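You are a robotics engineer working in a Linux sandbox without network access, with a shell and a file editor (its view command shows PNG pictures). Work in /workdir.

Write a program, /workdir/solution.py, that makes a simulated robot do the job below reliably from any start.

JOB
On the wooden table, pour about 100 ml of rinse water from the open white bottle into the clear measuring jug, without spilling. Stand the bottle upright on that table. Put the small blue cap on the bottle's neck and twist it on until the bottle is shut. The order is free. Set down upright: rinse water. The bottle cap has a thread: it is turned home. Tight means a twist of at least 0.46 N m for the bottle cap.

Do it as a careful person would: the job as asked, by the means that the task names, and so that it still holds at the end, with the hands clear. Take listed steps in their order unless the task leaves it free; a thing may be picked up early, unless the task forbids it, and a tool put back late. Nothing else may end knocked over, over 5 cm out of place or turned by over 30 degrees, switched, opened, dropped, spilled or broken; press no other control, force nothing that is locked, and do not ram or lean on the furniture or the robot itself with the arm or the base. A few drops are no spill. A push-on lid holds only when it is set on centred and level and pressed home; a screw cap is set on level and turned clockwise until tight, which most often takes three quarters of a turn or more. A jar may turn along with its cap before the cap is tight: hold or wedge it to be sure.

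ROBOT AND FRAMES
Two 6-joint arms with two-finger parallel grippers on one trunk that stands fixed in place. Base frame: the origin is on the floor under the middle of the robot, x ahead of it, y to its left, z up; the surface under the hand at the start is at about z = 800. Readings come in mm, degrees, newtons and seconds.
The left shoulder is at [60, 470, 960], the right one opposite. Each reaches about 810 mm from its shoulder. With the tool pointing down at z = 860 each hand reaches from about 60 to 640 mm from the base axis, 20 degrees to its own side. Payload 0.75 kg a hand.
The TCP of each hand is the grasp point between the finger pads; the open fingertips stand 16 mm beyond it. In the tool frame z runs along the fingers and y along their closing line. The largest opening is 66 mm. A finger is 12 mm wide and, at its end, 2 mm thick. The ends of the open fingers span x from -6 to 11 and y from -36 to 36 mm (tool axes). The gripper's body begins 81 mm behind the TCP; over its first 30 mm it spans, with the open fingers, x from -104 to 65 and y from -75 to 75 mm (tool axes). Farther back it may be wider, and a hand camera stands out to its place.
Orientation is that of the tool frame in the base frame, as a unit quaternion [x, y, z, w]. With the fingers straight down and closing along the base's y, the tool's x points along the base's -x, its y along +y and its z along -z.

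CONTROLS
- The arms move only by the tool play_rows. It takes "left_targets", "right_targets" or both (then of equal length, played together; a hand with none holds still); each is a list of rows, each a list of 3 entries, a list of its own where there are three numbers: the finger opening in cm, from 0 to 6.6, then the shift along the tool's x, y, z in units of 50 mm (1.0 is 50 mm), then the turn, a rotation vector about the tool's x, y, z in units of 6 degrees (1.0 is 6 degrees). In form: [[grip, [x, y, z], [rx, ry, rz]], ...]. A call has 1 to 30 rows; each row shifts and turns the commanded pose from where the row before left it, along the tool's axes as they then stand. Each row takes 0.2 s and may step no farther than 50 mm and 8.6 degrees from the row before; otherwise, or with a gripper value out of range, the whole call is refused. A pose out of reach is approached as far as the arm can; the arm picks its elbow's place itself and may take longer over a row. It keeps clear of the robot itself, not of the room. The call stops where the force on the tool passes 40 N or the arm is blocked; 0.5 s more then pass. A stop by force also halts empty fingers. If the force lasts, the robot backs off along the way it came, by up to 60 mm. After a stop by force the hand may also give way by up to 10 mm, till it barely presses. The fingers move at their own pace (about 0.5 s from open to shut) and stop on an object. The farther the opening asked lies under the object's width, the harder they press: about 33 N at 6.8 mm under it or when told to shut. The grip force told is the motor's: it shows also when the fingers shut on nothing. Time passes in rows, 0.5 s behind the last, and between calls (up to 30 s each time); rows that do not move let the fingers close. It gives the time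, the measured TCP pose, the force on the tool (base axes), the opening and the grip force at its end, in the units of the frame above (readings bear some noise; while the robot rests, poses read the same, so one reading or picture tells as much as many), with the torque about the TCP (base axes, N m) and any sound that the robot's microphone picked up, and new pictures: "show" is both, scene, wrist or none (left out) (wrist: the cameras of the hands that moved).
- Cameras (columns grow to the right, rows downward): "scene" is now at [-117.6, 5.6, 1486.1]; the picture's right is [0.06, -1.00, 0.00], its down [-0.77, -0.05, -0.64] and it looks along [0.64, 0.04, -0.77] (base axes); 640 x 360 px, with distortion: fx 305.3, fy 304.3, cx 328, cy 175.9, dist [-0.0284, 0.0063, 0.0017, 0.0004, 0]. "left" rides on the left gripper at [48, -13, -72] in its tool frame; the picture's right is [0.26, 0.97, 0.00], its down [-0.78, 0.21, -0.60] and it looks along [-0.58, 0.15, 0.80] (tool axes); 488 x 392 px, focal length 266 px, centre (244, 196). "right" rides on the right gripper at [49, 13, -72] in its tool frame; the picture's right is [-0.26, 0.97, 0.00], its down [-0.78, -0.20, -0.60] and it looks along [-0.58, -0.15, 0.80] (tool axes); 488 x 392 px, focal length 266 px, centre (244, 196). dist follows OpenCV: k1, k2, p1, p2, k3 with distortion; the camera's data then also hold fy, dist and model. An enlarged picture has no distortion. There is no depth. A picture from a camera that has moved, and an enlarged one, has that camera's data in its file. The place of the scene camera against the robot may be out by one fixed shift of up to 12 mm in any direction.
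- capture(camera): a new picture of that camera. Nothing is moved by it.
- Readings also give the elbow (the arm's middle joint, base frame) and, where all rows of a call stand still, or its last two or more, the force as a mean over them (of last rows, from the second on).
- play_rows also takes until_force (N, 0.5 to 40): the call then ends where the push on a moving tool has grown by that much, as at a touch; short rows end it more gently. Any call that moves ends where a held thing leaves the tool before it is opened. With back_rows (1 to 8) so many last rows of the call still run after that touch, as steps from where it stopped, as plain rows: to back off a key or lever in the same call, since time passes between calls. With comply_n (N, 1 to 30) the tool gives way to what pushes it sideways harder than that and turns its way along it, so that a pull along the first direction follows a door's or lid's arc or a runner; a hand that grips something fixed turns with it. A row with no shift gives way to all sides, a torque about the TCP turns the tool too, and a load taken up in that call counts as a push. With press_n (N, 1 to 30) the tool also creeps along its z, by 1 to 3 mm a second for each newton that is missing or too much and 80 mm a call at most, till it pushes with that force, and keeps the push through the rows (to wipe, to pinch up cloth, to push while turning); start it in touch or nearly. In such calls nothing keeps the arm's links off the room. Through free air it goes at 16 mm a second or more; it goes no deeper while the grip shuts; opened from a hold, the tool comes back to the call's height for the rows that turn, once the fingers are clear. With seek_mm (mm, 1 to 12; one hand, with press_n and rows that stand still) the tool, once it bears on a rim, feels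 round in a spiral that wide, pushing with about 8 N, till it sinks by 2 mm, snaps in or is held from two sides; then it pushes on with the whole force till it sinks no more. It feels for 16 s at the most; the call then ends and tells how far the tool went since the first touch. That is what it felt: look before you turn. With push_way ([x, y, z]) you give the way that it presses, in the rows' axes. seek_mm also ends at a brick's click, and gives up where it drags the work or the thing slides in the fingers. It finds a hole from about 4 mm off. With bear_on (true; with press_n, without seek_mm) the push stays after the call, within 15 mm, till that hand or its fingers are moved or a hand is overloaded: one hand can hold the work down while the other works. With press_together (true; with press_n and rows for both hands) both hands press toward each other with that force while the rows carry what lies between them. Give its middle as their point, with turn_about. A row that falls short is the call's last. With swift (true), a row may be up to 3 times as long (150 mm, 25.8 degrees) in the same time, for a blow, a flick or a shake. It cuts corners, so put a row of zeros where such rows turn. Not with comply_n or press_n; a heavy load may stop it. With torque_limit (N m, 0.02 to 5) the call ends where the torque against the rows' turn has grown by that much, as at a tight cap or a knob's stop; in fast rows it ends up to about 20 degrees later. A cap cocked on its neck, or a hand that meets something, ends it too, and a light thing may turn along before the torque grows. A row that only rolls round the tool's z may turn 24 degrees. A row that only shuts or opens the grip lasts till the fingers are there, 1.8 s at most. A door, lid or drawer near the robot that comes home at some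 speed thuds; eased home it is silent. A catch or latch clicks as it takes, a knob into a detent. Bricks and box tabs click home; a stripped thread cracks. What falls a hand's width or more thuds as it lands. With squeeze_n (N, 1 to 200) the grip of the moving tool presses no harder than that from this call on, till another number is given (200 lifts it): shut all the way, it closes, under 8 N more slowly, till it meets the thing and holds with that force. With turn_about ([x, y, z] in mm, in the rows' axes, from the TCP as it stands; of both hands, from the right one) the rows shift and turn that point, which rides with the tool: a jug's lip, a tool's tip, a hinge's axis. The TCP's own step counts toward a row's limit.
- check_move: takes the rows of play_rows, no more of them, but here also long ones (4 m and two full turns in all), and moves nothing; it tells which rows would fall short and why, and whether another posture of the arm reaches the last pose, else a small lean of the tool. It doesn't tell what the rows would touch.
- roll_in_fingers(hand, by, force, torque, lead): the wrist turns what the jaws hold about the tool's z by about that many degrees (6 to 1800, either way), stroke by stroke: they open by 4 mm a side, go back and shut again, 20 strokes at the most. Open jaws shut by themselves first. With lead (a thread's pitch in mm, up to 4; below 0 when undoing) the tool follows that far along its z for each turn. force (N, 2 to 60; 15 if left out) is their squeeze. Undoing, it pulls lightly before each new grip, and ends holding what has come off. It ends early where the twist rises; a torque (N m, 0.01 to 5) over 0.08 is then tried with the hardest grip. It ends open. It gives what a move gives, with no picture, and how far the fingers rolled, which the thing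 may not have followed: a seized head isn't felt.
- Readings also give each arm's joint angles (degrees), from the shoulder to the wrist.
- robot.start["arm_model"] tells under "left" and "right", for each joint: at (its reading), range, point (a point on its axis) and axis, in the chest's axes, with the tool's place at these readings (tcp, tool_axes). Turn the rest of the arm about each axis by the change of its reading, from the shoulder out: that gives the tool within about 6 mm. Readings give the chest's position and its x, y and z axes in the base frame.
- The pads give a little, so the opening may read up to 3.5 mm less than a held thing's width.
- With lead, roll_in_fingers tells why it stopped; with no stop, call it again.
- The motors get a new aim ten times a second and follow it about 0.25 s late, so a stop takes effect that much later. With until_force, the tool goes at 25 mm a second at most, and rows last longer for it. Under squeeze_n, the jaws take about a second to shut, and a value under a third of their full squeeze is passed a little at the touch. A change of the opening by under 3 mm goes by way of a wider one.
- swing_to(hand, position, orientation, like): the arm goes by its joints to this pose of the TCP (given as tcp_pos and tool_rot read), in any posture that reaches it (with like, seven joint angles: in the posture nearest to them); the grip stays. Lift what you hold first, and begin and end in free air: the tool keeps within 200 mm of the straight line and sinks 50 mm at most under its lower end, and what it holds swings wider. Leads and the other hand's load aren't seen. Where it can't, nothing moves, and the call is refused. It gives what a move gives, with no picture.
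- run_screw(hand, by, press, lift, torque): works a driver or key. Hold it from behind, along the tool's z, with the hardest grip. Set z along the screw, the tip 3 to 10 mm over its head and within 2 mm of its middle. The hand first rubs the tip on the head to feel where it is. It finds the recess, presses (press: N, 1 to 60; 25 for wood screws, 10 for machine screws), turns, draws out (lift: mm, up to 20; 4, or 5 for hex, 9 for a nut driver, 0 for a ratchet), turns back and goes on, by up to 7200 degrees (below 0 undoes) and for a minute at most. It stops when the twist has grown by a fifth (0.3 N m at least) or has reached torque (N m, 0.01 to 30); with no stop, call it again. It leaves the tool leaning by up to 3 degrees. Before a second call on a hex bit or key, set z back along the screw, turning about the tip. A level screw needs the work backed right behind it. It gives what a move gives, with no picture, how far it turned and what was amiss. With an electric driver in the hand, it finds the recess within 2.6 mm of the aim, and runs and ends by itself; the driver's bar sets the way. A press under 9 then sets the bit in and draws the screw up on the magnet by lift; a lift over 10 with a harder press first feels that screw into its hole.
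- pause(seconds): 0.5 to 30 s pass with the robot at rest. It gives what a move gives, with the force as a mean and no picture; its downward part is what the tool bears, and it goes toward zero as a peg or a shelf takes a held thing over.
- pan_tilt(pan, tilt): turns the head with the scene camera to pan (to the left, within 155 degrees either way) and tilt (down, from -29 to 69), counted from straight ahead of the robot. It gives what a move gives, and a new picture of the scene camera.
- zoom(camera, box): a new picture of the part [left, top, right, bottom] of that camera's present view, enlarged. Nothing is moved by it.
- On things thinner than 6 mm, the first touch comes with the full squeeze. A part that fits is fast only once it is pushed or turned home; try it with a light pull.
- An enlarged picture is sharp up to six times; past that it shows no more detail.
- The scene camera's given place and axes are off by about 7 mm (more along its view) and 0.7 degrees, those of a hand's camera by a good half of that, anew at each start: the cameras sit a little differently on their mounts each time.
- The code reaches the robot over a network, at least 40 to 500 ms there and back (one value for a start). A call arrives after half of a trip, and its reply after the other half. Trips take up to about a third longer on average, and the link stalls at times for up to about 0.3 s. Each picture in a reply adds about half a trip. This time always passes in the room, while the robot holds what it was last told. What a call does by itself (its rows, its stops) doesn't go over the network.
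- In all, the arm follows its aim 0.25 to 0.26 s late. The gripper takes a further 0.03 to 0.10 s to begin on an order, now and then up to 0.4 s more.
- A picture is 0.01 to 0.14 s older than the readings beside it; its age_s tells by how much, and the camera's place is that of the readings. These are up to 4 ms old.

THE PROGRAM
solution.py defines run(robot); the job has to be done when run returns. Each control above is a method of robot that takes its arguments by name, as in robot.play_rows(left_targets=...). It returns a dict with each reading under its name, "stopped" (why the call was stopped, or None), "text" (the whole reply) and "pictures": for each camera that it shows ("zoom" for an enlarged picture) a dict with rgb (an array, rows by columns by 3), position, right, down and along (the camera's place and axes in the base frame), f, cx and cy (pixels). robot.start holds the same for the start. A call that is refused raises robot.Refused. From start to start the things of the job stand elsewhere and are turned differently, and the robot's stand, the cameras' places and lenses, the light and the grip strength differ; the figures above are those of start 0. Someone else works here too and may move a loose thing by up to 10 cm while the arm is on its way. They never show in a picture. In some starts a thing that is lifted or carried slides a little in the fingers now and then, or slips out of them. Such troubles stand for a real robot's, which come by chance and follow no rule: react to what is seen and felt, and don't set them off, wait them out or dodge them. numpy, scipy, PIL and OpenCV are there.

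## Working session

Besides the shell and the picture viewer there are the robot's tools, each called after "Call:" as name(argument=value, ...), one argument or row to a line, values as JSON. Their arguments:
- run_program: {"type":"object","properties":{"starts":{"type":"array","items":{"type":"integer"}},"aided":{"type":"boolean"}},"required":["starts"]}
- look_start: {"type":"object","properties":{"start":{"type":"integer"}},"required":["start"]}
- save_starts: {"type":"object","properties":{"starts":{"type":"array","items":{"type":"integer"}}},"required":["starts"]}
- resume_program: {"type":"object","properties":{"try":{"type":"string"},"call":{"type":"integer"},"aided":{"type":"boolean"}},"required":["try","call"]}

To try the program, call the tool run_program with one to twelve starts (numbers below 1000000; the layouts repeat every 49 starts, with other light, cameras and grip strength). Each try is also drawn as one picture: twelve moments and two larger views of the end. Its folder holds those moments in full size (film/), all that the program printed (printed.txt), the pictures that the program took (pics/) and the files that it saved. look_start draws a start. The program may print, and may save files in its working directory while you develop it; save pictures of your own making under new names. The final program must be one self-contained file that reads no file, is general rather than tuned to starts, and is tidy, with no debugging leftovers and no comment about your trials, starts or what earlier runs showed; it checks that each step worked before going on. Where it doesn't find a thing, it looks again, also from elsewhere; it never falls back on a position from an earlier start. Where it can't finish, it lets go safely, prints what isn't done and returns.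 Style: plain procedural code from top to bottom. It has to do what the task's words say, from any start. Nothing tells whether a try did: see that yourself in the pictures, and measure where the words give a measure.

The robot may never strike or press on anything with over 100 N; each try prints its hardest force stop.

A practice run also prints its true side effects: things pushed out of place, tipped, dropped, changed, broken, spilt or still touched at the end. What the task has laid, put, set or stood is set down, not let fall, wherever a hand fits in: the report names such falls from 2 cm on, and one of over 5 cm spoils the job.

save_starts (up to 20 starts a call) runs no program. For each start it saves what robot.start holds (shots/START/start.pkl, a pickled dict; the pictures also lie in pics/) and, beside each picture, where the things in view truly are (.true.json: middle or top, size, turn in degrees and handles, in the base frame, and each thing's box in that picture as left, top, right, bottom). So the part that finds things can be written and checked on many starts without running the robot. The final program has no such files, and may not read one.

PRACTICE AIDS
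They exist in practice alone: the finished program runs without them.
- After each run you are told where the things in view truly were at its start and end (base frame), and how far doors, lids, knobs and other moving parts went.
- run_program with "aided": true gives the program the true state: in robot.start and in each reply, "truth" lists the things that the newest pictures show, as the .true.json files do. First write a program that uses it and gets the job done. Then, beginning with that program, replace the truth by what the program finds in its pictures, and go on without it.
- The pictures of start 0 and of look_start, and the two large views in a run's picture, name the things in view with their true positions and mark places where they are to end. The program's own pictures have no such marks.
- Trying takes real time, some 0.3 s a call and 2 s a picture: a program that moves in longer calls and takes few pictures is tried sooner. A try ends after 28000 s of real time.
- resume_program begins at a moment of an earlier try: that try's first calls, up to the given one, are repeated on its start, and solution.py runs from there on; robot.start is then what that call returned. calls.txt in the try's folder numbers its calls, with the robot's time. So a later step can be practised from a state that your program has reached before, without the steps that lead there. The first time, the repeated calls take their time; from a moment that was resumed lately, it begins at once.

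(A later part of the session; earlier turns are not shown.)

```bash
cd /workdir && cat dev/p3_shapes.py dev/p4_room.py dev/p5_calib.py
```

```text
# ---------------------------------------------------------------- the things in pictures

BOTTLE_HEIGHT, CAP_HEIGHT = 188.0, 16.0
# Shapes of the bottle have their origin in the middle of its mouth, that of the cap in its open side.
NECK = circles([(16, 0), (16, -14.4)])
RING = circles([(17.87 + np.cos(a), -16.7 + np.sin(a)) for a in np.radians([-90, -45, 0, 45, 90])], 72)
BAND = circles([(36, -76), (36, -91)], 72)
CAP = circles([(18.6, 0), (19, 0.4), (19, 14.5), (18.8, 15.25), (18.25, 15.8), (17.5, 16)], 72)
CAP_TOP = circles([(18.8, 15.1)], 72)
JUG_FOOT = circles([(40, 1)], 72)
JUG_FLOOR, ML_PER_MM = 4.5, 7.35
GOOD_FIT = 0.6
MAP_CELL = 2.0
MAP = np.stack(np.meshgrid(np.arange(150, 1270, MAP_CELL), np.arange(-480, 740, MAP_CELL), [TABLE],
                           indexing="ij"), -1)[:, :, 0]


def facing(view, points, origin, axes):
    """How squarely the wall of a round body faces the camera at points of it, from -1 to 1."""
    return np.sum(unit(points * [1, 1, 0]) * unit((view.position - origin) @ axes - points), 1)


def cap_edges(view, origin, axes):
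    return [(*outline(view, CAP, origin, axes), view.blue, 0.12)]


def held_cap_edges(view, origin, axes):
    """The outline, and the near edge of the top, which tells how the cap leans."""
    points, normals = outline(view, CAP_TOP, origin, axes, 60)
    near = points[:, :2] @ unit(((view.position - origin) @ axes)[:2]) > 10
    return cap_edges(view, origin, axes) + [(points[near], normals[near], view.blue, 0.03)]


def ring_edges(view, origin, axes, hidden_by=()):
    """Edges of the blue ring on the neck, without those behind the neck or behind other convex bodies."""
    points, normals = outline(view, RING, origin, axes)
    pixels = project(view, origin + points @ axes.T)
    seen = ~np.any([covered(view, pixels, body) for body in (origin + NECK @ axes.T, *hidden_by)], 0)
    return [(points[seen], normals[seen], view.blue, 0.12)]


def held_ring_edges(view, origin, axes):
    """The arc of the ring that shows between the fingers."""
    points, normals = outline(view, RING, origin, axes)
    near = facing(view, points, origin, axes) > 0.4
    return [(points[near], normals[near], view.blue, 0.08)]


def bottle_edges(view, origin, axes):
    """The ring, and the upper and lower edges of the label's blue band."""
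    edges = ring_edges(view, origin, axes)
    for circle, outward in ((BAND[:72], -1), (BAND[72:], 1)):
        points, normals = outline(view, circle, origin, axes)
        near = facing(view, points, origin, axes) > 0.15
        edges.append((points[near], normals[near] * outward, view.blue, 0.12))
    return edges


def water_edges(image, view, origin, axes):
    """The near edge of the water's foot and the far edge of its surface; the axes stretch a unit depth."""
    points, normals = outline(view, circles([(47.9, 0), (47.9 + 0.077 * axes[2, 2], 1)], 72), origin, axes, 120)
    near_or_far = np.abs(unit(points[:, :2]) @ unit((view.position - origin)[:2])) > 0.35
    return [(points[near_or_far], normals[near_or_far], image, 0.04)]


def fit_water(view, place):
    """Match the outline of the bluish water in the jug. Returns the share that shows, the jug's place and the ml."""
    size = int(7 * view.focal[0] / np.linalg.norm(view.position - place)) | 1
    blue = cv2.morphologyEx(view.blue, cv2.MORPH_CLOSE, np.ones((size, size)))
    # Glare on the surface and the faint foot of the jug itself have edges too, which would mislead the coarse search.
    plain = np.clip(blue - float(np.percentile(blue, 20)), 0.06, 0.125)
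    pose = [*place[:2], TABLE + JUG_FLOOR, 10]
    for image, reaches in ((plain, (10, 5)), (blue, (4, 2.5))):
        pose, share = fit_outline([view], partial(water_edges, image), pose, [30, 30, 0.05, 20], reaches,
                                  lambda depth: np.diag([1, 1, *depth]))
    return share, np.r_[pose[:2], TABLE], (pose[3] + 0.5) * ML_PER_MM


def fit_jug_foot(view, place):
    """Match the thin dark ring in the jug's foot. Returns the share of it that shows, and the jug's place."""
    shade = np.log(view.soft[..., 1] + 5)
    dark = np.clip(cv2.GaussianBlur(shade, (0, 0), 2) - shade, 0, 0.03)
    for steps in (np.arange(-14, 14.1, 0.5), np.arange(-0.5, 0.51, 0.1)):
        places = place + np.stack(np.meshgrid(steps, steps, [0]), -1).reshape(-1, 3)
        pixels = project(view, places[:, None] + JUG_FOOT)
        values = sample(dark, pixels) * in_picture(view, pixels)
        place = places[values.sum(1).argmax()]
    inside, on, outside = sample(dark, project(view, place + JUG_FOOT * np.array([0.93, 1, 1.07])[:, None, None]))
    return np.mean(on - np.maximum(inside, outside) > 0.006), place


def fit_thing(view, thing, place, wet):
    """How well a thing that stands near a place agrees with a view, from 0 to 1, and where it stands."""
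    if thing == "jug":
        share, found, _ = fit_water(view, place) if wet else (0, place, 0)
        return (share, found) if share >= GOOD_FIT else fit_jug_foot(view, place)
    edges_of, height = {"bottle": (bottle_edges, BOTTLE_HEIGHT), "cap": (cap_edges, 0)}[thing]
    pose, share = fit_outline([view], edges_of, [*place[:2], TABLE + height, 0, 0], [30, 30, 0.05, 0.05, 0.05],
                              (10, 5, 2, 1))
    return share, np.r_[pose[:2], TABLE]


def overhead(view, image):
    """An image of a view laid out on the table, and where it has that in sight."""
    pixels = project(view, MAP)
    return sample(image, pixels), in_picture(view, pixels, 2)


def jug_guesses(view):
    """Middles of the discs on the table that are a little bluer than the wood round them."""
    blue, seen = overhead(view, view.blue)
    score = np.zeros(blue.shape)
    for way in circles([(1 / MAP_CELL, 0)], 24)[:, :2]:
        (inner, _), (outer, in_sight) = ([np.roll(layer, -np.round(way * radius).astype(int), (0, 1))
                                          for layer in (blue, seen)] for radius in (43, 55))
        score += np.clip(inner - outer, -0.03, 0.03) * in_sight * seen / 24
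    peaks = (score > 0.012) & (score == cv2.dilate(score, np.ones((25, 25))))
    return MAP[peaks][np.argsort(-score[peaks])]


def blue_guesses(view, thing):
    """Places at which the strongly blue blobs of a view would put the cap or the bottle."""
    _, _, stats, middles = cv2.connectedComponentsWithStats((view.blue > 0.2).astype(np.uint8))
    height, back, size = {"cap": (10, 0, 34), "bottle": (104, 26, 27)}[thing]
    places = on_plane(view, middles[1:] + 0.5, TABLE + height)
    away = places - view.position
    sizes = np.sqrt(stats[1:, cv2.CC_STAT_AREA]) * (away @ view.axes[:, 2]) / view.focal[0]
    places = places + unit(away * [1, 1, 0]) * back - Z * height
    return [places[k] for k in np.argsort(np.abs(sizes - size)) if 0.4 < sizes[k] / size < 1.7]


# ---------------------------------------------------------------- room to move

# Balls (x, y, z, radius) that wrap the gripper, in the tool frame; a finger's y counts from its pad.
FINGER_BALLS = np.array([[2, 1, 9, 8], [2, 5, -12, 11], [0, 11, -38, 17], [0, 17, -64, 24]], float)
HAND_BALLS = np.array([[0, -49, -102, 31], [0, 0, -102, 31], [0, 49, -102, 31], [42, 0, -88, 28],
                       [-45, 0, -105, 30], [-76, 0, -110, 35], [0, 0, -150, 42], [0, 0, -200, 45]], float)
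CARRIED_BOTTLE = circles([(36, -188), (36, -150), (36, -110), (36, -64), (16, -24), (16, 0)], 10)
# Upright cylinders (radius, height) that wrap each thing, the jug whichever way its handle points.
WRAPS = {"jug": [(99, 134), (82, 145)], "bottle": [(37, 140), (20, 196)], "cap": [(20, 25)]}
# What a hand has to stay clear of on its way: all that stands on the table, the trunk and the mast of the head.
ROOF = [(800, 0, 620, TABLE + BOTTLE_HEIGHT + 12), (60, 0, 300, 980), (-170, 0, 180, 1600)]
PARKED = np.array([0.0, -12, 80, 0, 100, 0])
WIDE_OPEN = 66.0


def other(hand):
    return HANDS[hand == "left"]


def distance(a, b):
    return np.linalg.norm(a[:2] - b[:2])


def arm_balls(hand, q, width=WIDE_OPEN):
    tcp, axes, elbow, wrist = chain(hand, q)
    finger = FINGER_BALLS + [0, width / 2, 0, 0]
    tool = np.vstack([finger, finger * [1, -1, 1, 1], HAND_BALLS])
    links = [np.r_[wrist + (elbow - wrist) * t, 42] for t in (0.2, 0.4, 0.6, 0.8, 1)]
    upper_arm = turn(Z * SIDE[hand] * q[0]) @ turn(Y * q[1])[:, 2] * UPPER_ARM[2]
    links += [np.r_[SHOULDER[hand] + upper_arm * t, 40] for t in (0.25, 0.5, 0.75, 1)]
    return np.vstack([np.c_[tcp + tool[:, :3] @ axes.T, tool[:, 3]], links])


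def other_balls(job, hand):
    return arm_balls(other(hand), joints(job, other(hand)))


def carried_balls(hand, q, mouth):
    """Points on a bottle that is held from the side, its mouth at a given place in the tool frame."""
    tcp, axes = forward(hand, q)
    return np.c_[tcp + (mouth + CARRIED_BOTTLE @ from_side(0)) @ axes.T, np.ones(len(CARRIED_BOTTLE))]


def posts_but(places, left_out):
    """Upright cylinders (x, y, radius, top) round all things but one."""
    return [(*place[:2], radius, TABLE + height)
            for thing, place in places.items() if thing != left_out for radius, height in WRAPS[thing]]


def gap_to_posts(balls, posts):
    gap = np.inf
    for x, y, radius, top in posts:
        beside, above = np.hypot(balls[:, 0] - x, balls[:, 1] - y) - radius, balls[:, 2] - top
        outside = np.hypot(np.maximum(beside, 0), np.maximum(above, 0)) + np.minimum(np.maximum(beside, above), 0)
        gap = min(gap, (outside - balls[:, 3]).min())
    return gap


def gap_between(balls, others):
    return (np.linalg.norm(balls[:, None, :3] - others[None, :, :3], axis=2) - balls[:, 3:] - others[:, 3]).min()


def gap_to_sides(balls):
    """There may be walls close beside the robot, so the arms stay within its width."""
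    return (600 - np.abs(balls[:, 1]) - balls[:, 3]).min()


def coarse_path(hand, poses):
    return line_path(hand, posture(hand, *poses[0]), poses[1:], 70, 18)


def ease(job, hand, poses, posts, mouth=None, beside=None):
    """How easy a move through poses is: 0 at a tight gap, a joint limit, full stretch or a straight wrist, 1 at best.

    `mouth` is that of a held bottle; `beside` wraps the other arm, which counts as parked if it is left out.
    """
    path = coarse_path(hand, poses)
    if path is None or path[0] is None:
        return -1.0
    path = np.array(path)
    read = path - job.arms[hand].offsets
    scores = [1.0, (min((read - JOINT_RANGE[:, 0]).min(), (JOINT_RANGE[:, 1] - read).min()) - 5) / 20,
              (path[:, 4].min() - 14) / 25, (path[:, 2].min() - 30) / 25]
    if min(scores) > 0:
        balls = np.vstack([arm_balls(hand, q, WIDE_OPEN if mouth is None else 32) for q in path])
        beside = arm_balls(other(hand), PARKED) if beside is None else beside
        scores += [(gap_to_posts(balls, posts) - 8) / 12, (gap_between(balls, beside) - 15) / 30,
                   gap_to_sides(balls) / 20]
        if mouth is not None:
            scores.append((gap_to_posts(np.vstack([carried_balls(hand, q, mouth) for q in path]), posts) - 4) / 12)
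    return min(scores)


def on_table(job, place, margin):
    return cv2.pointPolygonTest(job.table[:, :2].astype(np.float32), (float(place[0]), float(place[1])), True) > margin


def glide(job, hand, poses, mm=25.0, degrees=6.0, **options):
    """Move in straight lines through tool poses, by so many mm and degrees a row. Returns whether it was stopped."""
    path = line_path(hand, joints(job, hand), poses, mm, degrees)
    if path is None:
        raise GiveUp(f"the {hand} arm could not reach where it had to go")
    return follow(job, hand, path, **options) is not None


def travel(job, hand, goal):
    """Swing by the joints to a posture, staying above everything that stands on the table."""
    start, lifted = joints(job, hand), np.array([0, -18.0, 0, 0, 0, 0])
    routes = [[], [(start + goal) / 2 + lifted], [start + lifted, goal + lifted], [PARKED],
              [start + lifted, PARKED, goal + lifted]]
    paths = []
    for route in routes:
        path = [start]
        for q in route + [goal]:
            path += joint_path(hand, path[-1], q)[1:]
        balls = np.vstack([arm_balls(hand, q) for q in path[2:-2] + [goal]])
        room = min(gap_to_posts(balls, ROOF), gap_between(balls, other_balls(job, hand)) - 20, gap_to_sides(balls) + 10)
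        paths.append((min(room, 10) - len(route), path))
        if room > 10:
            break
    log('  travel', hand, goal.round(), [round(p[0]) for p in paths])
    follow(job, hand, max(paths, key=lambda pair: pair[0])[1])


def park(job, hands=HANDS):
    for hand in hands:
        if np.abs(joints(job, hand) - PARKED).max() > 10:
            travel(job, hand, PARKED)


# ---------------------------------------------------------------- mapping the table and calibrating on its grain

# All joints but the last, which is turned so that the camera faces the table.
SURVEY_POSTURES = [[17, 18, 45, 0, 100], [16, 28, 42, 65, 78], [15, -19, 116, 89, 42], [40, -15, 105, 0, 85],
                   [65, -11, 108, -85, 36], [66, 28, 38, -76, 84], [62, 16, 46, 4, 96]]
SCENE_SPREAD = [0.5, 0.5, 0.5, 7, 7, 7]
ARM_SPREAD = [3.0] * 6 + [0.3] * 3 + [4.0] * 3


def wood_in(image, likely):
    """Where an overhead image has the colour that most of its `likely` part has."""
    green = image[..., 1]
    hue = np.diff(np.log(image + 3), axis=2)
    likely = likely & (green > 0.6 * np.percentile(green[likely], 90))
    return np.all(np.abs(hue - np.median(hue[likely], 0)) < [0.12, 0.2], 2) & (green > 0.45 * np.median(green[likely]))


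def grain_of(image, wood):
    shade, weight = np.log(image[..., 1] + 5), wood.astype(np.float32)
    fine, broad = (cv2.GaussianBlur(shade * weight, (0, 0), size) / (cv2.GaussianBlur(weight, (0, 0), size) + 1e-4)
                   for size in (1, 7))
    return np.clip((fine - broad) * weight, -0.12, 0.12)


def table_tiles(job):
    """Enlarged pictures of the scene camera that cover the table."""
    lens = lens_of(job, "scene")
    pixels = np.clip(project(lens, job.table), 0, lens.size)
    low, extent = pixels.min(0), np.ptp(pixels, axis=0)
    size = lens.size / 3
    counts = np.ceil(extent / size / 0.94).astype(int)
    for step in np.ndindex(*counts):
        corner = np.clip(low + (extent - size) * step / np.maximum(counts - 1, 1), 0, lens.size - size)
        yield look_box(job, "scene", np.r_[corner, corner + size])


def map_table(job):
    """Find the table's outline with the scene camera. Returns the grain of its wood, and where that is seen."""
    job.now = job.robot.pan_tilt(pan=3, tilt=47)
    picture = job.now["pictures"]["scene"]
    job.scene_pose = np.array(picture["position"], float), picture_axes(picture)
    view = make_view(picture, *job.scene_pose)
    image, seen = overhead(view, view.soft)
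    ahead = np.all(np.abs(MAP[..., :2] - [650, 100]) < 250, 2)
    wood = cv2.morphologyEx((wood_in(image, ahead) & seen).astype(np.uint8), cv2.MORPH_OPEN, np.ones((11, 11)))
    contours = cv2.findContours(wood, cv2.RETR_EXTERNAL, cv2.CHAIN_APPROX_SIMPLE)[0]
    if not contours:
        raise GiveUp("the table was not found")
    hull = cv2.convexHull(max(contours, key=cv2.contourArea))
    job.table = MAP[hull[:, 0, 1], hull[:, 0, 0]]
    for view in table_tiles(job):
        tile, seen = overhead(view, view.soft)
        image[seen] = tile[seen]
    wood = wood_in(image, ahead) & (cv2.fillConvexPoly(np.zeros_like(wood), hull, 1) > 0)
    return grain_of(image, wood), wood


def peak_shift(before, peak, after):
    return (before - after) / (2 * min(before + after - 2 * peak, -1e-9))


def match_grain(table_grain, grain, wood, search):
    """Pairs of map points at which patches of a view's grain appear and at which they belong."""
    half, pairs = 22, []
    for i in range(half, wood.shape[0] - half, 18):
        for j in range(half, wood.shape[1] - half, 18):
            if wood[i - half:i + half, j - half:j + half].mean() > 0.93:
                top, left = max(0, i - half - search), max(0, j - half - search)
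                fit = cv2.matchTemplate(table_grain[top:i + half + search, left:j + half + search],
                                        grain[i - half:i + half, j - half:j + half], cv2.TM_CCOEFF_NORMED)
                a, b = np.unravel_index(fit.argmax(), fit.shape)
                if fit[a, b] > 0.45 and 0 < a < fit.shape[0] - 1 and 0 < b < fit.shape[1] - 1:
                    shift = [peak_shift(*fit[a - 1:a + 2, b]), peak_shift(*fit[a, b - 1:b + 2]), 0]
                    pairs.append((MAP[i, j], MAP[top + a + half, left + b + half] + MAP_CELL * np.array(shift)))
    return np.array(pairs).reshape(-1, 2, 3)


def register(view, table_grain, table_wood):
    """Points of the table's map and the pixels at which a hand camera's view shows them, or None."""
    def moved(x):
        return placed(view, view.position + x[3:], view.axes @ turn(x[:3]))

    for search, tolerance in ((60, 6), (20, 3), (6, 1.5), (4, 1)):
        image, seen = overhead(view, view.soft)
        seen &= np.sum((MAP - view.position) ** 2, 2) < 9 * view.focal[0] * (view.position[2] - TABLE)
        if np.sum(seen & table_wood) < 5000:
            return None
        wood = seen & wood_in(image, seen & table_wood)
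        pairs = match_grain(table_grain, grain_of(image, wood), wood, search)
        if len(pairs) < 8:
            return None
        pixels, points = project(view, pairs[:, 0]), pairs[:, 1]
        agree = cv2.findHomography(points[:, :2], pixels, cv2.RANSAC, tolerance)[1][:, 0] > 0
        pixels, points = pixels[agree], points[agree]
        view = moved(least_squares(lambda x: np.r_[(project(moved(x), points) - pixels).ravel(), x[:3] / 20, x[3:] / 100],
                                   np.zeros(6), x_scale=[1, 1, 1, 8, 8, 8]).x)
    if len(points) < 25:
        return None
    some = np.linspace(0, len(points) - 1, 25).astype(int)
    return points[some], pixels[some]


def on_true_table(job, points):
    """Where points of the map, which was drawn before the scene camera was calibrated, truly are."""
    position, axes = camera_pose(job, "scene")
    return along_rays(position, (points - job.scene_pose[0]) @ job.scene_pose[1] @ axes.T, TABLE)


def fit_calibration(job, mounts, sightings, start, rounds):
    """Fit the joints' offsets and the cameras' mounts to what was seen. Returns the fit and its miss in pixels."""
    spread = np.r_[SCENE_SPREAD, ARM_SPREAD, ARM_SPREAD]

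    def misses(x):
        values = x * spread
        job.scene_error = values[:6]
        for hand, part in zip(HANDS, values[6:].reshape(2, 12)):
            arm = job.arms[hand]
            arm.offsets, arm.eye_axes, arm.eye = part[:6], turn(part[6:9]) @ mounts[hand][1], mounts[hand][0] + part[9:]
        found = [x]
        for hand, q, tcp, points, pixels in sightings:
            arm = job.arms[hand]
            tcp, axes = true_pose(hand, q, tcp, arm.offsets)
            lens = placed(job.lenses[hand], tcp + axes @ arm.eye, axes @ arm.eye_axes)
            found.append((project(lens, on_true_table(job, points)) - pixels).ravel())
        return np.concatenate(found)

    x = least_squares(misses, start, loss="soft_l1", f_scale=2, max_nfev=rounds).x
    return x, np.median(np.abs(misses(x)[len(x):]))


def near_table(job):
    """The middle of the table's near half."""
    return np.r_[job.table[:, 0].min() + 380, (job.table[:, 1].min() + job.table[:, 1].max()) / 2, TABLE]


def survey_posture(job, hand, first_joints, target):
    """The given joint angles, with the hand turned so that it stays high and its camera faces a point."""
    def merit(q):
        tcp, axes = forward(hand, q)
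        aimed = unit(target - tcp - axes @ job.arms[hand].eye) @ axes @ job.arms[hand].eye_axes[:, 2]
        return aimed + min(gap_to_posts(arm_balls(hand, q), ROOF) - 65, 0) / 50

    return max((np.r_[first_joints, roll] for roll in np.arange(-155.0, 156, 10)), key=merit)


def calibrate(job):
    """Find the errors of the joints' readings and of the cameras' places from views of the table's grain."""
    table_grain, table_wood = map_table(job)
    mounts = {hand: (job.arms[hand].eye, job.arms[hand].eye_axes) for hand in HANDS}
    sightings, fit = [], np.zeros(30)
    for hand in HANDS:
        for count, first_joints in enumerate(SURVEY_POSTURES, 1):
            travel(job, hand, survey_posture(job, hand, first_joints, near_table(job)))
            play(job, hand, [], rest=2)
            match = register(look(job, hand), table_grain, table_wood)
            if match is not None:
                sightings.append((hand, read_joints(job.now, hand), read_pose(job.now, hand)[0], *match))
                if count in (1, 3):
                    fit, miss = fit_calibration(job, mounts, sightings, fit, 4)
        travel(job, hand, PARKED)
        if sum(sighting[0] == hand for sighting in sightings) < 3:
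            raise GiveUp(f"the {hand} arm could not be calibrated")
    fit, miss = fit_calibration(job, mounts, sightings, fit, 15)
    log('calibrated', round(miss, 2), job.scene_error.round(2), *[job.arms[hand].offsets.round(2) for hand in HANDS])
    if miss > 1.5:
        raise GiveUp("the arms could not be calibrated")
    job.table = on_true_table(job, job.table)
```

```bash
cd /workdir && cat dev/p6_find.py dev/p7_plan.py
```

```text
# ---------------------------------------------------------------- finding the things

# The height and the radius of the ball that a close look at each thing takes in.
CLOSE_LOOKS = {"bottle": (135, 75), "jug": (5, 65), "cap": (8, 40)}
MOVED = 17.0


def confirm(job, camera, thing, place):
    """Take a close look for a thing at a place, and note where exactly it stands if it is there.

    Less of it has to show if that is just where it last stood.
    """
    height, radius = CLOSE_LOOKS[thing]
    lens = lens_of(job, camera)
    if not in_picture(lens, project(lens, place + Z * height), 15):
        return False
    view = look_at(job, camera, place + Z * height, radius)
    share, found = fit_thing(view, thing, place, bool(job.shots))
    keep('confirm', thing, camera, view, place, found, share)
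    log('  confirm', thing, camera, round(share, 2), found.round(1))
    if share >= GOOD_FIT:
        job.places[thing] = found
    return share >= GOOD_FIT or share > 0.4 and thing in job.places and distance(found, job.places[thing]) < 2.5


def search(job, camera, thing, view):
    guesses = jug_guesses(view) if thing == "jug" else blue_guesses(view, thing)
    guesses = [place for place in guesses if on_table(job, place, 5)][:6]
    fits = sorted((fit_thing(view, thing, place, bool(job.shots)) for place in guesses), key=lambda fit: -fit[0])
    return any(confirm(job, camera, thing, place) for share, place in fits if share > 0.4)


def lookouts(job, hand, target):
    """High postures, clear of the other arm, in which a hand's camera sees a point over its fingers."""
    postures = []
    for reach, slope in ((450, 50), (550, 38), (600, 52), (700, 29), (750, 42)):
        for yaw in heading(target - SHOULDER[hand]) + np.array([0, 40, -40, 20, -20, 60, -60]):
            axes = from_side(yaw, slope - 14)
            tcp = target - from_side(yaw, slope)[:, 2] * reach - axes @ job.arms[hand].eye
            if ease(job, hand, [(tcp, axes)], ROOF, beside=other_balls(job, hand)) > 0.3:
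                postures.append(posture(hand, tcp, axes))
    return postures


def locate(job, thing):
    """Without moving, look for a thing where it last stood and then all over the table. Returns whether it shows."""
    last = job.places.get(thing)
    return (last is not None and any(confirm(job, camera, thing, last) for camera in ("scene", *HANDS))
            or any(search(job, "scene", thing, view) for view in table_tiles(job)))


def look_around(job, target, sees):
    """Turn the hands' cameras to a point from one side after another until sees(camera) holds, which is returned."""
    for hand in HANDS:
        for q in lookouts(job, hand, target)[:5]:
            travel(job, hand, q)
            if sees(hand):
                park(job, [hand])
                return True
        park(job, [hand])
    return False


def find(job, *things):
    """Get the empty hands out of the way, and find where things stand."""
    park(job)
    for thing in things:
        if not (locate(job, thing) or look_around(job, job.places.get(thing, near_table(job)),
                                                  lambda hand: search(job, hand, thing, look(job, hand)))):
            raise GiveUp(f"the {thing} was not found standing on the table")


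def has_moved(job, thing):
    """Whether a thing shows at another place than where it last stood."""
    before = job.places[thing]
    return locate(job, thing) and distance(job.places[thing], before) > MOVED


def sight(job, hand, thing, guess, depth_spread):
    """The bottle's mouth or the cap's open side, as a hand's camera shows it near a guess; None if it is not there."""
    edges_of, middle = {"bottle": (ring_edges, -12), "cap": (cap_edges, 8)}[thing]
    view = look_at(job, hand, guess + Z * middle, 42)
    pose, share = fit_outline([view], edges_of, [*guess, 0, 0], [20, 20, depth_spread, 0.1, 0.1], (9, 4, 1.5, 0.7))
    log('  sight', thing, hand, round(share, 2), pose[:3].round(1), (pose[:3] - guess).round(1))
    keep('sight', thing, hand, view, guess, pose, share)
    return pose[:3] if share > 0.5 and np.linalg.norm(pose[:3] - guess) < 15 else None


def clear_view(lens, jug, balls):
    """How well a camera sees the water in the jug past balls: 0 where they begin to hide it, 1 at best."""
    ray, rays = jug - lens.position, balls[:, :3] - lens.position
    reach, reaches = np.linalg.norm(ray), np.linalg.norm(rays, axis=1)
    apart = np.arccos(np.clip(unit(rays) @ unit(ray), -1, 1)) - np.arcsin(np.minimum(balls[:, 3] / reaches, 1))
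    pixels_per_mm = 6 * lens.focal[0] / reach * distance(jug, lens.position) / reach
    return min((apart.min() * reach - 45) / 40, pixels_per_mm / 1.3, 2 * in_picture(lens, project(lens, jug), 45) - 1)


def watchers(job, free):
    """The cameras that could watch the jug, each with the posture of the free arm and the parts of it in the way."""
    parked, arm = arm_balls(free, PARKED), job.arms[free]
    options = [SimpleNamespace(camera="scene", q=PARKED, balls=parked, in_way=parked, lens=lens_of(job, "scene"))]
    for q in lookouts(job, free, job.places["jug"]):
        balls, (tcp, axes) = arm_balls(free, q), forward(free, q)
        options.append(SimpleNamespace(camera=free, q=q, balls=balls, in_way=balls[:2 * len(FINGER_BALLS)],
                                       lens=placed(job.lenses[free], tcp + axes @ arm.eye, axes @ arm.eye_axes)))
    return options


# ---------------------------------------------------------------- planning grips, carries and the pour

# Heights of the TCP over the table, for a hand that comes from the side and for one that points down.
NECK_GRIP, SHOULDER_GRIP, OVER_MOUTH, HIGH = 171.0, 145.0, 216.0, 325.0
CAP_GRIP, OVER_NECK = 19.5, 250.0
CARRY_LIFT = 22.0
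# The axes of a bottle that is held from the side, and where its mouth is in a fresh grip, in the tool frame.
HELD_AXES = from_side(0).T
HELD_MOUTH = X * (BOTTLE_HEIGHT - NECK_GRIP)
# The mouth's distance from the jug's axis, its height and the bottle's tilt, on the way to the pour.
POUR_WAY = UPRIGHT, HALFWAY, WAITING, STEEPEST = ((160, BOTTLE_HEIGHT + CARRY_LIFT, 0), (115, 246, 45), (22, 242, 72),
                                                  (20, 238, 88))
CAN_LIFT = 0.45
# A place that both hands reach with ease.
MIDWAY = np.array([420.0, 40, TABLE])


def side_approach(place, yaw, height=NECK_GRIP):
    """Tool poses that come down on a standing bottle: high over it, just over it and round it."""
    axes = from_side(yaw)
    return [(place + Z * HIGH - toward(yaw) * 40, axes), (place + Z * OVER_MOUTH, axes), (place + Z * height, axes)]


def top_approach(hand, place, yaw, lean):
    """Tool poses that come down on the cap, the tool leaning away from the arm's shoulder."""
    outward = toward(heading(place - SHOULDER[hand]))
    axes = turn(np.cross(outward, Z) * lean) @ from_above(yaw)
    return [(place + Z * OVER_NECK - outward * 80, axes), (place + Z * 65, axes),
            (place + Z * (CAP_GRIP + lean / 15), axes)]


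def carry_pose(place, yaw, lift, mouth=HELD_MOUTH):
    """The tool pose that holds the bottle upright, so far above a place."""
    axes = from_side(yaw)
    return place + Z * (BOTTLE_HEIGHT + lift) - axes @ mouth, axes


def pour_poses(jug, plan, steps, mouth=HELD_MOUTH):
    """Tool poses that tilt the bottle toward the jug. The fingers stay level, or it would pivot between them."""
    way, poses = toward(plan.yaw + 90 * plan.sense), []
    for back, height, tilt in steps:
        axes = turn(np.cross(Z, way) * tilt) @ from_side(plan.yaw)
        poses.append((jug + Z * height - way * back - axes @ mouth, axes))
    return poses


def strength(hand, tcp, axes):
    """How easily the shoulder bears the bottle in a pose, from 0 to 1."""
    wrist, middle = tcp - axes[:, 2] * WRIST_TO_TCP, tcp - axes[:, 0] * 103
    return min((1240 - distance(wrist, SHOULDER[hand]) - distance(middle, SHOULDER[hand])) / 130, 1.0)


def by_ease(options):
    return sorted((option for option in options if option.ease > 0), key=lambda option: -option.ease)


def easiest(options):
    return next(iter(by_ease(options)), SimpleNamespace(ease=0.0))


def yaws_for(hand, place):
    return heading(place - SHOULDER[hand]) + np.arange(-90, 91, 10)


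def side_grips(job, hand, place, height=NECK_GRIP):
    """The side grips that a hand can take of the bottle at a place, the easiest first."""
    posts = posts_but(job.places, "bottle")
    return by_ease(SimpleNamespace(ease=ease(job, hand, side_approach(place, yaw, height), posts), place=place, yaw=yaw)
                   for yaw in yaws_for(hand, place))


def is_free(job, thing, place):
    """Whether a thing can be set down at a place."""
    return on_table(job, place, 65) and all(distance(place, taken) > WRAPS[thing][0][0] + WRAPS[name][0][0] + 20
                                            for name, taken in job.places.items() if name != thing)


def free_places(job, thing, near):
    grid = (np.array([x, y, TABLE]) for x in range(260, 640, 40) for y in range(-200, 400, 40))
    return sorted((place for place in grid if is_free(job, thing, place)), key=lambda place: distance(place, near))


def best_watcher(job, hand, poses, options):
    """(clearness, camera, posture of the free arm) for watching the jug while a hand waits between two shots."""
    swept = np.vstack([arm_balls(hand, q, 32) for q in coarse_path(hand, poses)])
    waiting = posture(hand, *poses[2])
    hiding = np.vstack([arm_balls(hand, waiting, 32), carried_balls(hand, waiting, HELD_MOUTH)])
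    return max(((min(clear_view(option.lens, job.places["jug"], np.vstack([hiding, option.in_way])),
                     (gap_between(option.balls, swept) - 30) / 20), option.camera, option.q)
                for option in options if option.camera == "scene" or gap_between(option.balls, swept) > 30),
               key=lambda choice: choice[0])


def pours(job, hand):
    """The ways in which a hand can pour, each with the place at which the bottle is still upright."""
    jug, posts, plans = job.places["jug"], posts_but(job.places, "bottle"), []
    cameras = watchers(job, other(hand))
    for yaw in yaws_for(hand, jug):
        for sense in (1, -1):
            plan = SimpleNamespace(place=jug - toward(yaw + 90 * sense) * UPRIGHT[0], yaw=yaw, sense=sense)
            poses = pour_poses(jug, plan, POUR_WAY)
            score = min(ease(job, hand, side_approach(plan.place, yaw), posts), ease(job, hand, poses, posts, HELD_MOUTH))
            if score > 0 and is_free(job, "bottle", plan.place):
                clearness, plan.watcher, plan.watching = best_watcher(job, hand, poses, cameras)
                weakest = min(strength(hand, *pose) for pose in poses)
                plan.ease = min(score / 0.3, 0.7 + 0.3 * score, weakest / 0.7) * np.clip(0.6 + clearness / 2, 0.3, 1)
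                log('    way', hand, round(yaw), sense, round(score, 2), 'clear', round(clearness, 2), plan.watcher, 'weakest', round(weakest, 2))
                plans.append(plan)
    return by_ease(plans)


def best_carry(job, hand, grips, ends):
    """The easiest carry from one of some grips to one of some ends, even if the bottle should trail on the table."""
    best, posts = easiest([]), posts_but(job.places, "bottle")
    carries = []
    for grip in grips:
        lifted = strength(hand, *carry_pose(grip.place, grip.yaw, 0)) > CAN_LIFT
        carries += [SimpleNamespace(ease=min(grip.ease, 1 if lifted else 0.5) ** 0.5 * end.ease
                                    * (1 - abs(grip.yaw - end.yaw) / 600), hand=hand, grip=grip, end=end) for end in ends]
    for plan in by_ease(carries)[:150]:
        if plan.ease <= best.ease:
            break
        poses = [carry_pose(stop.place, stop.yaw, 0) for stop in (plan.grip, plan.end)]
        plan.ease *= min(ease(job, hand, poses, posts, HELD_MOUTH) / 0.5, 1)
        best = easiest([best, plan])
    return best


def plan_move(job, grips, merit):
    """The easiest carry, from the hands' given grips, to a free place that has merit for what comes next."""
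    best, most = easiest([]), 0.0
    for place in free_places(job, "bottle", job.places["bottle"]):
        ends = {hand: side_grips(job, hand, place) for hand in grips if grips[hand]}
        for hand in ends:
            for end in ends[hand]:
                end.ease = min(end.ease, strength(hand, *carry_pose(place, end.yaw, 0)) / CAN_LIFT - 0.5)
        if easiest(end for hand in ends for end in ends[hand]).ease > best.ease:
            value = merit(place)
            for hand in ends:
                for end in ends[hand]:
                    end.ease = min(end.ease, value)
                best = easiest([best, best_carry(job, hand, grips[hand], by_ease(ends[hand]))])
        if best.ease > 0.65:
            break
    return best


def cap_grips(job, hand, places, lean=0, beside=None):
    """The grips that a hand can take of the cap from above, the easiest first."""
    cap, posts = places["cap"], posts_but(places, "cap")
    yaws = heading(cap - SHOULDER[hand]) + (np.array([0, 45, -45, 90, -90, 135, -135]) if lean == 0 else np.zeros(1))
    return by_ease(SimpleNamespace(ease=ease(job, hand, top_approach(hand, cap, yaw, lean), posts, beside=beside),
                                   hand=hand, yaw=yaw, lean=lean) for yaw in yaws)


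def plan_capping(job, place):
    """The easiest pair of grips, one of the bottle at a place and one of the cap, for shutting the bottle."""
    plans = []
    for capper in HANDS:
        holder, reach = other(capper), min((535 - distance(place, SHOULDER[capper])) / 65, 1)
        for hold in side_grips(job, holder, place, SHOULDER_GRIP)[:2] if reach > 0 else []:
            holding = arm_balls(holder, posture(holder, *side_approach(place, hold.yaw, SHOULDER_GRIP)[-1]))
            grip = easiest(cap_grips(job, capper, {**job.places, "bottle": place}, beside=holding))
            plans.append(SimpleNamespace(ease=min(reach, 1.5 * hold.ease, 4 * grip.ease), hold=hold, grip=grip))
    return easiest(plans)
```

```bash
cd /workdir && cat dev/p8_pour.py
```

```text
# ---------------------------------------------------------------- handling the bottle

def rise_clear(job, hand):
    """Open the hand, and lift it above everything on the table."""
    job.arms[hand].mouth = job.arms[hand].cap = None
    set_grip(job, hand, WIDE_OPEN)
    tcp, axes = tool_pose(job, hand)
    if axes[2, 2] < -0.8:
        clear = tcp + Z * 40
        high = np.r_[tcp[:2], max(TABLE + OVER_NECK, clear[2])] - toward(heading(tcp - SHOULDER[hand])) * 80
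    else:
        clear = np.r_[tcp[:2], max(TABLE + OVER_MOUTH, tcp[2])]
        high = np.r_[tcp[:2], TABLE + HIGH] - toward(heading(axes[:, 2])) * 40
    glide(job, hand, [(clear, axes)], mm=12, free=False)
    glide(job, hand, [(high, axes)])


def reach_round_bottle(job, hand, yaw, height):
    """Come down on the bottle, watching it, until the fingers are round it at a height. False if things have moved."""
    arm, axes = job.arms[hand], from_side(yaw)
    travel(job, hand, posture(hand, *side_approach(job.places["bottle"], yaw)[0]))
    if has_moved(job, "jug") or has_moved(job, "cap"):
        return False
    mouth = sight(job, hand, "bottle", np.r_[job.places["bottle"][:2], arm.table + BOTTLE_HEIGHT], 0.5)
    if mouth is None:
        return False
    for level, within in ((OVER_MOUTH, 3.0), (NECK_GRIP, 1.5)):
        goal = mouth + Z * (level - BOTTLE_HEIGHT)
        glide(job, hand, [(goal, axes)], mm=15)
        settle(job, hand, goal, axes, within)
        mouth = sight(job, hand, "bottle", mouth, 2.0)
        if mouth is None:
            rise_clear(job, hand)
            return False
    job.places["bottle"], arm.table = np.r_[mouth[:2], TABLE], mouth[2] - BOTTLE_HEIGHT
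    for level in (NECK_GRIP + height) / 2, height:
        settle(job, hand, mouth + Z * (level - BOTTLE_HEIGHT), axes, 1.2, tries=5)
    return True


def slide_in_fingers(job, hand):
    """Note where the bottle now sits in the hand. Returns how far it has slid down."""
    arm = job.arms[hand]
    tcp, axes = tool_pose(job, hand)
    guess = arm.mouth * X
    view = look_at(job, hand, tcp + axes @ (guess - X * 18), 42)
    view = placed(view, HELD_AXES.T @ (arm.eye - guess), HELD_AXES.T @ arm.eye_axes)
    pose, share = fit_outline([view], held_ring_edges, np.zeros(5), [0.5, 1.5, 10, 0.5, 0.5], (12, 4, 1.5, 0.7))
    keep('held', hand, view, pose, share)
    if share > 0.4:
        arm.mouth = guess + HELD_AXES @ pose[:3]
    else:
        wait(job, 0.5)
        if opening(job, hand) < 29:
            # The fingers are on the very rim.
            arm.mouth = -3 * X
    log('  in hand', hand, round(share, 2), pose.round(1), 'slide', round(HELD_MOUTH[0] - arm.mouth[0], 1), 'opening', opening(job, hand), job.now['clock'])
    return HELD_MOUTH[0] - arm.mouth[0]


def held_at(job, hand, yaw, lift):
    """The tool pose that holds the bottle upright, so far above its place on the table."""
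    arm = job.arms[hand]
    return carry_pose(np.r_[job.places["bottle"][:2], arm.table], yaw, lift, arm.mouth)


def set_down(job, hand):
    """Lower the bottle, upright, until the table bears it, and let go."""
    yaw = heading(tool_pose(job, hand)[1][:, 2])
    if tool_pose(job, hand)[0][2] > held_at(job, hand, yaw, 12)[0][2]:
        glide(job, hand, [held_at(job, hand, yaw, 9)], mm=8)
        settle(job, hand, *held_at(job, hand, yaw, 8), 3.0, tries=3)
    for depth in (6, 11, 16, 21):
        glide(job, hand, [held_at(job, hand, yaw, -depth)], mm=4, free=False)
        above = tool_pose(job, hand)[0][2] - held_at(job, hand, yaw, 0)[0][2]
        log('  down', depth, round(above, 1))
        if above + depth > 8 and above < 4:
            break
    rise_clear(job, hand)


def carry_on(job, plan):
    """Carry the held bottle low over the table, in stages. False if it has slid and was set down again.

    Where the arm is too far stretched to lift the bottle, it trails lightly on the table.
    """
    hand, start = plan.hand, job.places["bottle"]
    stages = int(distance(start, plan.end.place) / 100) + 1
    for stage in range(stages + 1):
        job.places["bottle"] = start + (plan.end.place - start) * stage / stages
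        tcp, axes = held_at(job, hand, plan.grip.yaw + (plan.end.yaw - plan.grip.yaw) * stage / stages, CARRY_LIFT)
        lifted = strength(hand, tcp, axes) > CAN_LIFT
        for attempt in range(3):
            glide(job, hand, [(tcp, axes)], mm=15 if stage and not attempt else 8, degrees=5, free=lifted)
            log('  carried', stage, lifted, (tool_pose(job, hand)[0] - tcp).round(1))
            if slide_in_fingers(job, hand) > 8:
                job.places["bottle"] = np.r_[tool_pose(job, hand)[0][:2], TABLE]
                set_down(job, hand)
                return False
            if not lifted or tool_pose(job, hand)[0][2] > tcp[2] - 6:
                break
    return True


def carry(job, plan):
    """Pick the bottle up by its neck and carry it as planned. False if it is not held at the end."""
    hand = plan.hand
    if not reach_round_bottle(job, hand, plan.grip.yaw, NECK_GRIP):
        return False
    set_grip(job, hand, 0)
    log('gripped', hand, opening(job, hand), job.now[hand + '_grasp_force'], job.now['clock'])
    if 28.5 < opening(job, hand) < 32.5:
        job.arms[hand].mouth = HELD_MOUTH
        if abs(slide_in_fingers(job, hand)) <= 3 and not has_moved(job, "jug"):
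            return carry_on(job, plan)
    rise_clear(job, hand)
    return False


def improve_place(job, merit):
    """Move the bottle if its place has little merit, from 0 to 1, and there is a better one. Returns whether it tried."""
    start = job.places["bottle"]
    present = merit(start)
    if present > 0.3:
        return False
    grips = {hand: side_grips(job, hand, start) for hand in HANDS}
    plan = plan_move(job, grips, merit)
    if max(plan.ease, present) <= 0:
        plan = plan_move(job, grips, lambda place: (distance(start, MIDWAY) - distance(place, MIDWAY) - 30) / 150)
    log('move', present, plan)
    if max(plan.ease, present) <= 0:
        raise GiveUp("no hand can bring the bottle to where it is needed")
    if plan.ease > present and carry(job, plan):
        set_down(job, plan.hand)
    return plan.ease > present


# ---------------------------------------------------------------- pouring

WANTED_ML = 100.0
# The bottle sags differently in each grip, so a new grip starts at a tilt at which no grip gives too much.
FIRST_TILT, SAFE_TILT = 81.5, 82.6
SHOT_SECONDS, MOST_SHOTS = 3.0, 16
# The bottle gives so much for each further degree of tilt, and so much more whenever it is tilted again.
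ML_PER_DEGREE, ML_PER_SHOT = 19.0, 5.0


def measure_shot(job, camera):
    """Note what the jug holds after the last shot, once the water is still. False if the camera does not show it."""
    readings = []
    for count in range(6):
        wait(job, 1.5)
        jug = job.places["jug"]
        view = look_at(job, camera, jug + Z * 10, 65)
        share, place, ml = fit_water(view, jug)
        log('  level', camera, place.round(1), round(ml, 1), round(share, 2), job.now['clock'])
        keep('level', camera, view, jug, place, share, ml)
        if share > 0.5:
            readings.append(max(ml, 0))
        elif fit_jug_foot(view, jug)[0] > 0.7:
            readings.append(0)
        if len(readings) > 1 and abs(readings[-1] - readings[-2]) < 3 or count == 2 and not readings:
            break
    if readings:
        job.shots[-1].ml = np.mean(readings[-2:])
    log('SHOT', job.shots)
    return bool(readings)


def enough_poured(job):
    return bool(job.shots) and (job.shots[-1].ml or 0) > 0.93 * WANTED_ML


def next_tilt(shots):
    """The tilt for the next shot, from what the last ones left in the jug."""
    if not shots:
        return FIRST_TILT
    last = shots[-1]
    if last.cut_short:
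        return last.tilt
    was_dry = len(shots) > 1 and last.ml < shots[-2].ml + 3
    more = (WANTED_ML - last.ml + (ML_PER_SHOT if was_dry else -ML_PER_SHOT)) / ML_PER_DEGREE
    return min(last.tilt + np.clip(more, 0.25, 3.3), STEEPEST[2])


def tilt_of(job, hand):
    return np.degrees(np.arccos(tool_pose(job, hand)[1][2, 0]))


def pour_shot(job, hand, sense, tilt):
    """Roll the bottle to a tilt for a moment, or only until the fingers feel it slide."""
    width = opening(job, hand)
    roll(job, hand, sense * (tilt_of(job, hand) - tilt), 2.0)
    end = job.now["clock"] + SHOT_SECONDS
    while job.now["clock"] < end and opening(job, hand) > width - 0.6:
        log('    at', round(tilt_of(job, hand), 2), opening(job, hand), job.now['clock'])
        if tilt_of(job, hand) < tilt - 0.15:
            roll(job, hand, sense * (tilt_of(job, hand) - tilt))
        else:
            wait(job, 0.5)
    log('  tilted', round(tilt, 2), round(tilt_of(job, hand), 2), (tool_pose(job, hand)[0] - job.places['jug']).round(1), width, opening(job, hand), job.now['clock'])
    job.shots.append(SimpleNamespace(tilt=tilt_of(job, hand), cut_short=job.now["clock"] < end, ml=None))
    roll(job, hand, sense * (tilt_of(job, hand) - WAITING[2]), 4.0)


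def swing_bottle(job, hand, poses):
    """Move the held bottle through poses. The strain of a stretched arm may read as a push: it then goes on slowly."""
    for pose in poses:
        if all(glide(job, hand, [pose], mm=mm, degrees=4) for mm in (11, 6, 6)):
            raise GiveUp(f"the {hand} arm was blocked")
        log('  swung', (tool_pose(job, hand)[0] - pose[0]).round(1), job.now[hand + '_contact_force'])


def pour_shots(job, hand, plan, attempt):
    """Pour shot by shot until the jug holds enough, or until the grip or the jug has shifted."""
    jug, arm = job.places["jug"], job.arms[hand]

    def ready(jug_must_show):
        return (slide_in_fingers(job, hand) < 4.0 + attempt / 4 and (locate(job, "jug") or not jug_must_show)
                and distance(job.places["jug"], jug) < MOVED)

    travel(job, other(hand), plan.watching)
    if not ready(False):
        return
    halfway, waiting = pour_poses(np.r_[jug[:2], arm.table], plan, [HALFWAY, WAITING], arm.mouth)
    swing_bottle(job, hand, [halfway, waiting])
    settle(job, hand, *waiting, 5.0, tries=3)
    steepest = SAFE_TILT
    while not enough_poured(job) and len(job.shots) < MOST_SHOTS and ready(attempt % 2 == 0):
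        pour_shot(job, hand, plan.sense, min(next_tilt(job.shots), steepest))
        steepest = STEEPEST[2]
        if not measure_shot(job, plan.watcher):
            break
    swing_bottle(job, hand, [halfway, held_at(job, hand, plan.yaw, CARRY_LIFT)])


def pour_water(job):
    """Pour the water and stand the bottle down again, if possible where it can be capped."""
    for attempt in range(20):
        find(job, "bottle", "jug")
        if job.shots and job.shots[-1].ml is None and not (
                measure_shot(job, "scene") or look_around(job, job.places["jug"], lambda hand: measure_shot(job, hand))):
            raise GiveUp("the water in the jug could not be measured")
        if enough_poured(job):
            return
        ways = {hand: pours(job, hand) for hand in HANDS}
        best = easiest(ways["left"] + ways["right"])
        if best.ease <= 0 or len(job.shots) >= MOST_SHOTS:
            break

        def plan_from(place):
            return easiest(best_carry(job, hand, side_grips(job, hand, place), ways[hand]) for hand in HANDS if ways[hand])

        if not improve_place(job, lambda place: plan_from(place).ease / best.ease):
            plan = plan_from(job.places["bottle"])
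            log('pour plan', plan, job.now['clock'])
            if carry(job, plan):
                pour_shots(job, plan.hand, plan.end, attempt)
                park(job, [other(plan.hand)])
                if enough_poured(job):
                    return stand_for_capping(job, plan.hand, plan.end)
                stand_clear_of_jug(job, plan.hand, plan.end)
    raise GiveUp("the water could not be poured into the jug")


def stand_clear_of_jug(job, hand, held):
    """Set the held bottle down where it is, or farther from the jug if that has been moved close to it."""
    jug, start = job.places["jug"], SimpleNamespace(place=held.place, yaw=held.yaw)
    end = SimpleNamespace(place=held.place + unit(held.place - jug) * max(UPRIGHT[0] - distance(held.place, jug), 0),
                          yaw=held.yaw)
    if distance(start.place, end.place) < MOVED or not on_table(job, end.place, 45):
        slide_in_fingers(job, hand)
        set_down(job, hand)
    elif carry_on(job, SimpleNamespace(hand=hand, grip=start, end=end)):
        set_down(job, hand)


def stand_for_capping(job, hand, held):
    """Set the held bottle down, at a place that suits the capping if the hand can reach one."""
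    grip = SimpleNamespace(ease=1.0, place=held.place, yaw=held.yaw)
    plan = plan_move(job, {hand: [grip]}, lambda place: plan_capping(job, place).ease)
    log('stand', plan)
    if carry_on(job, plan if plan.ease > 0 else SimpleNamespace(hand=hand, grip=grip, end=grip)):
        set_down(job, hand)
```

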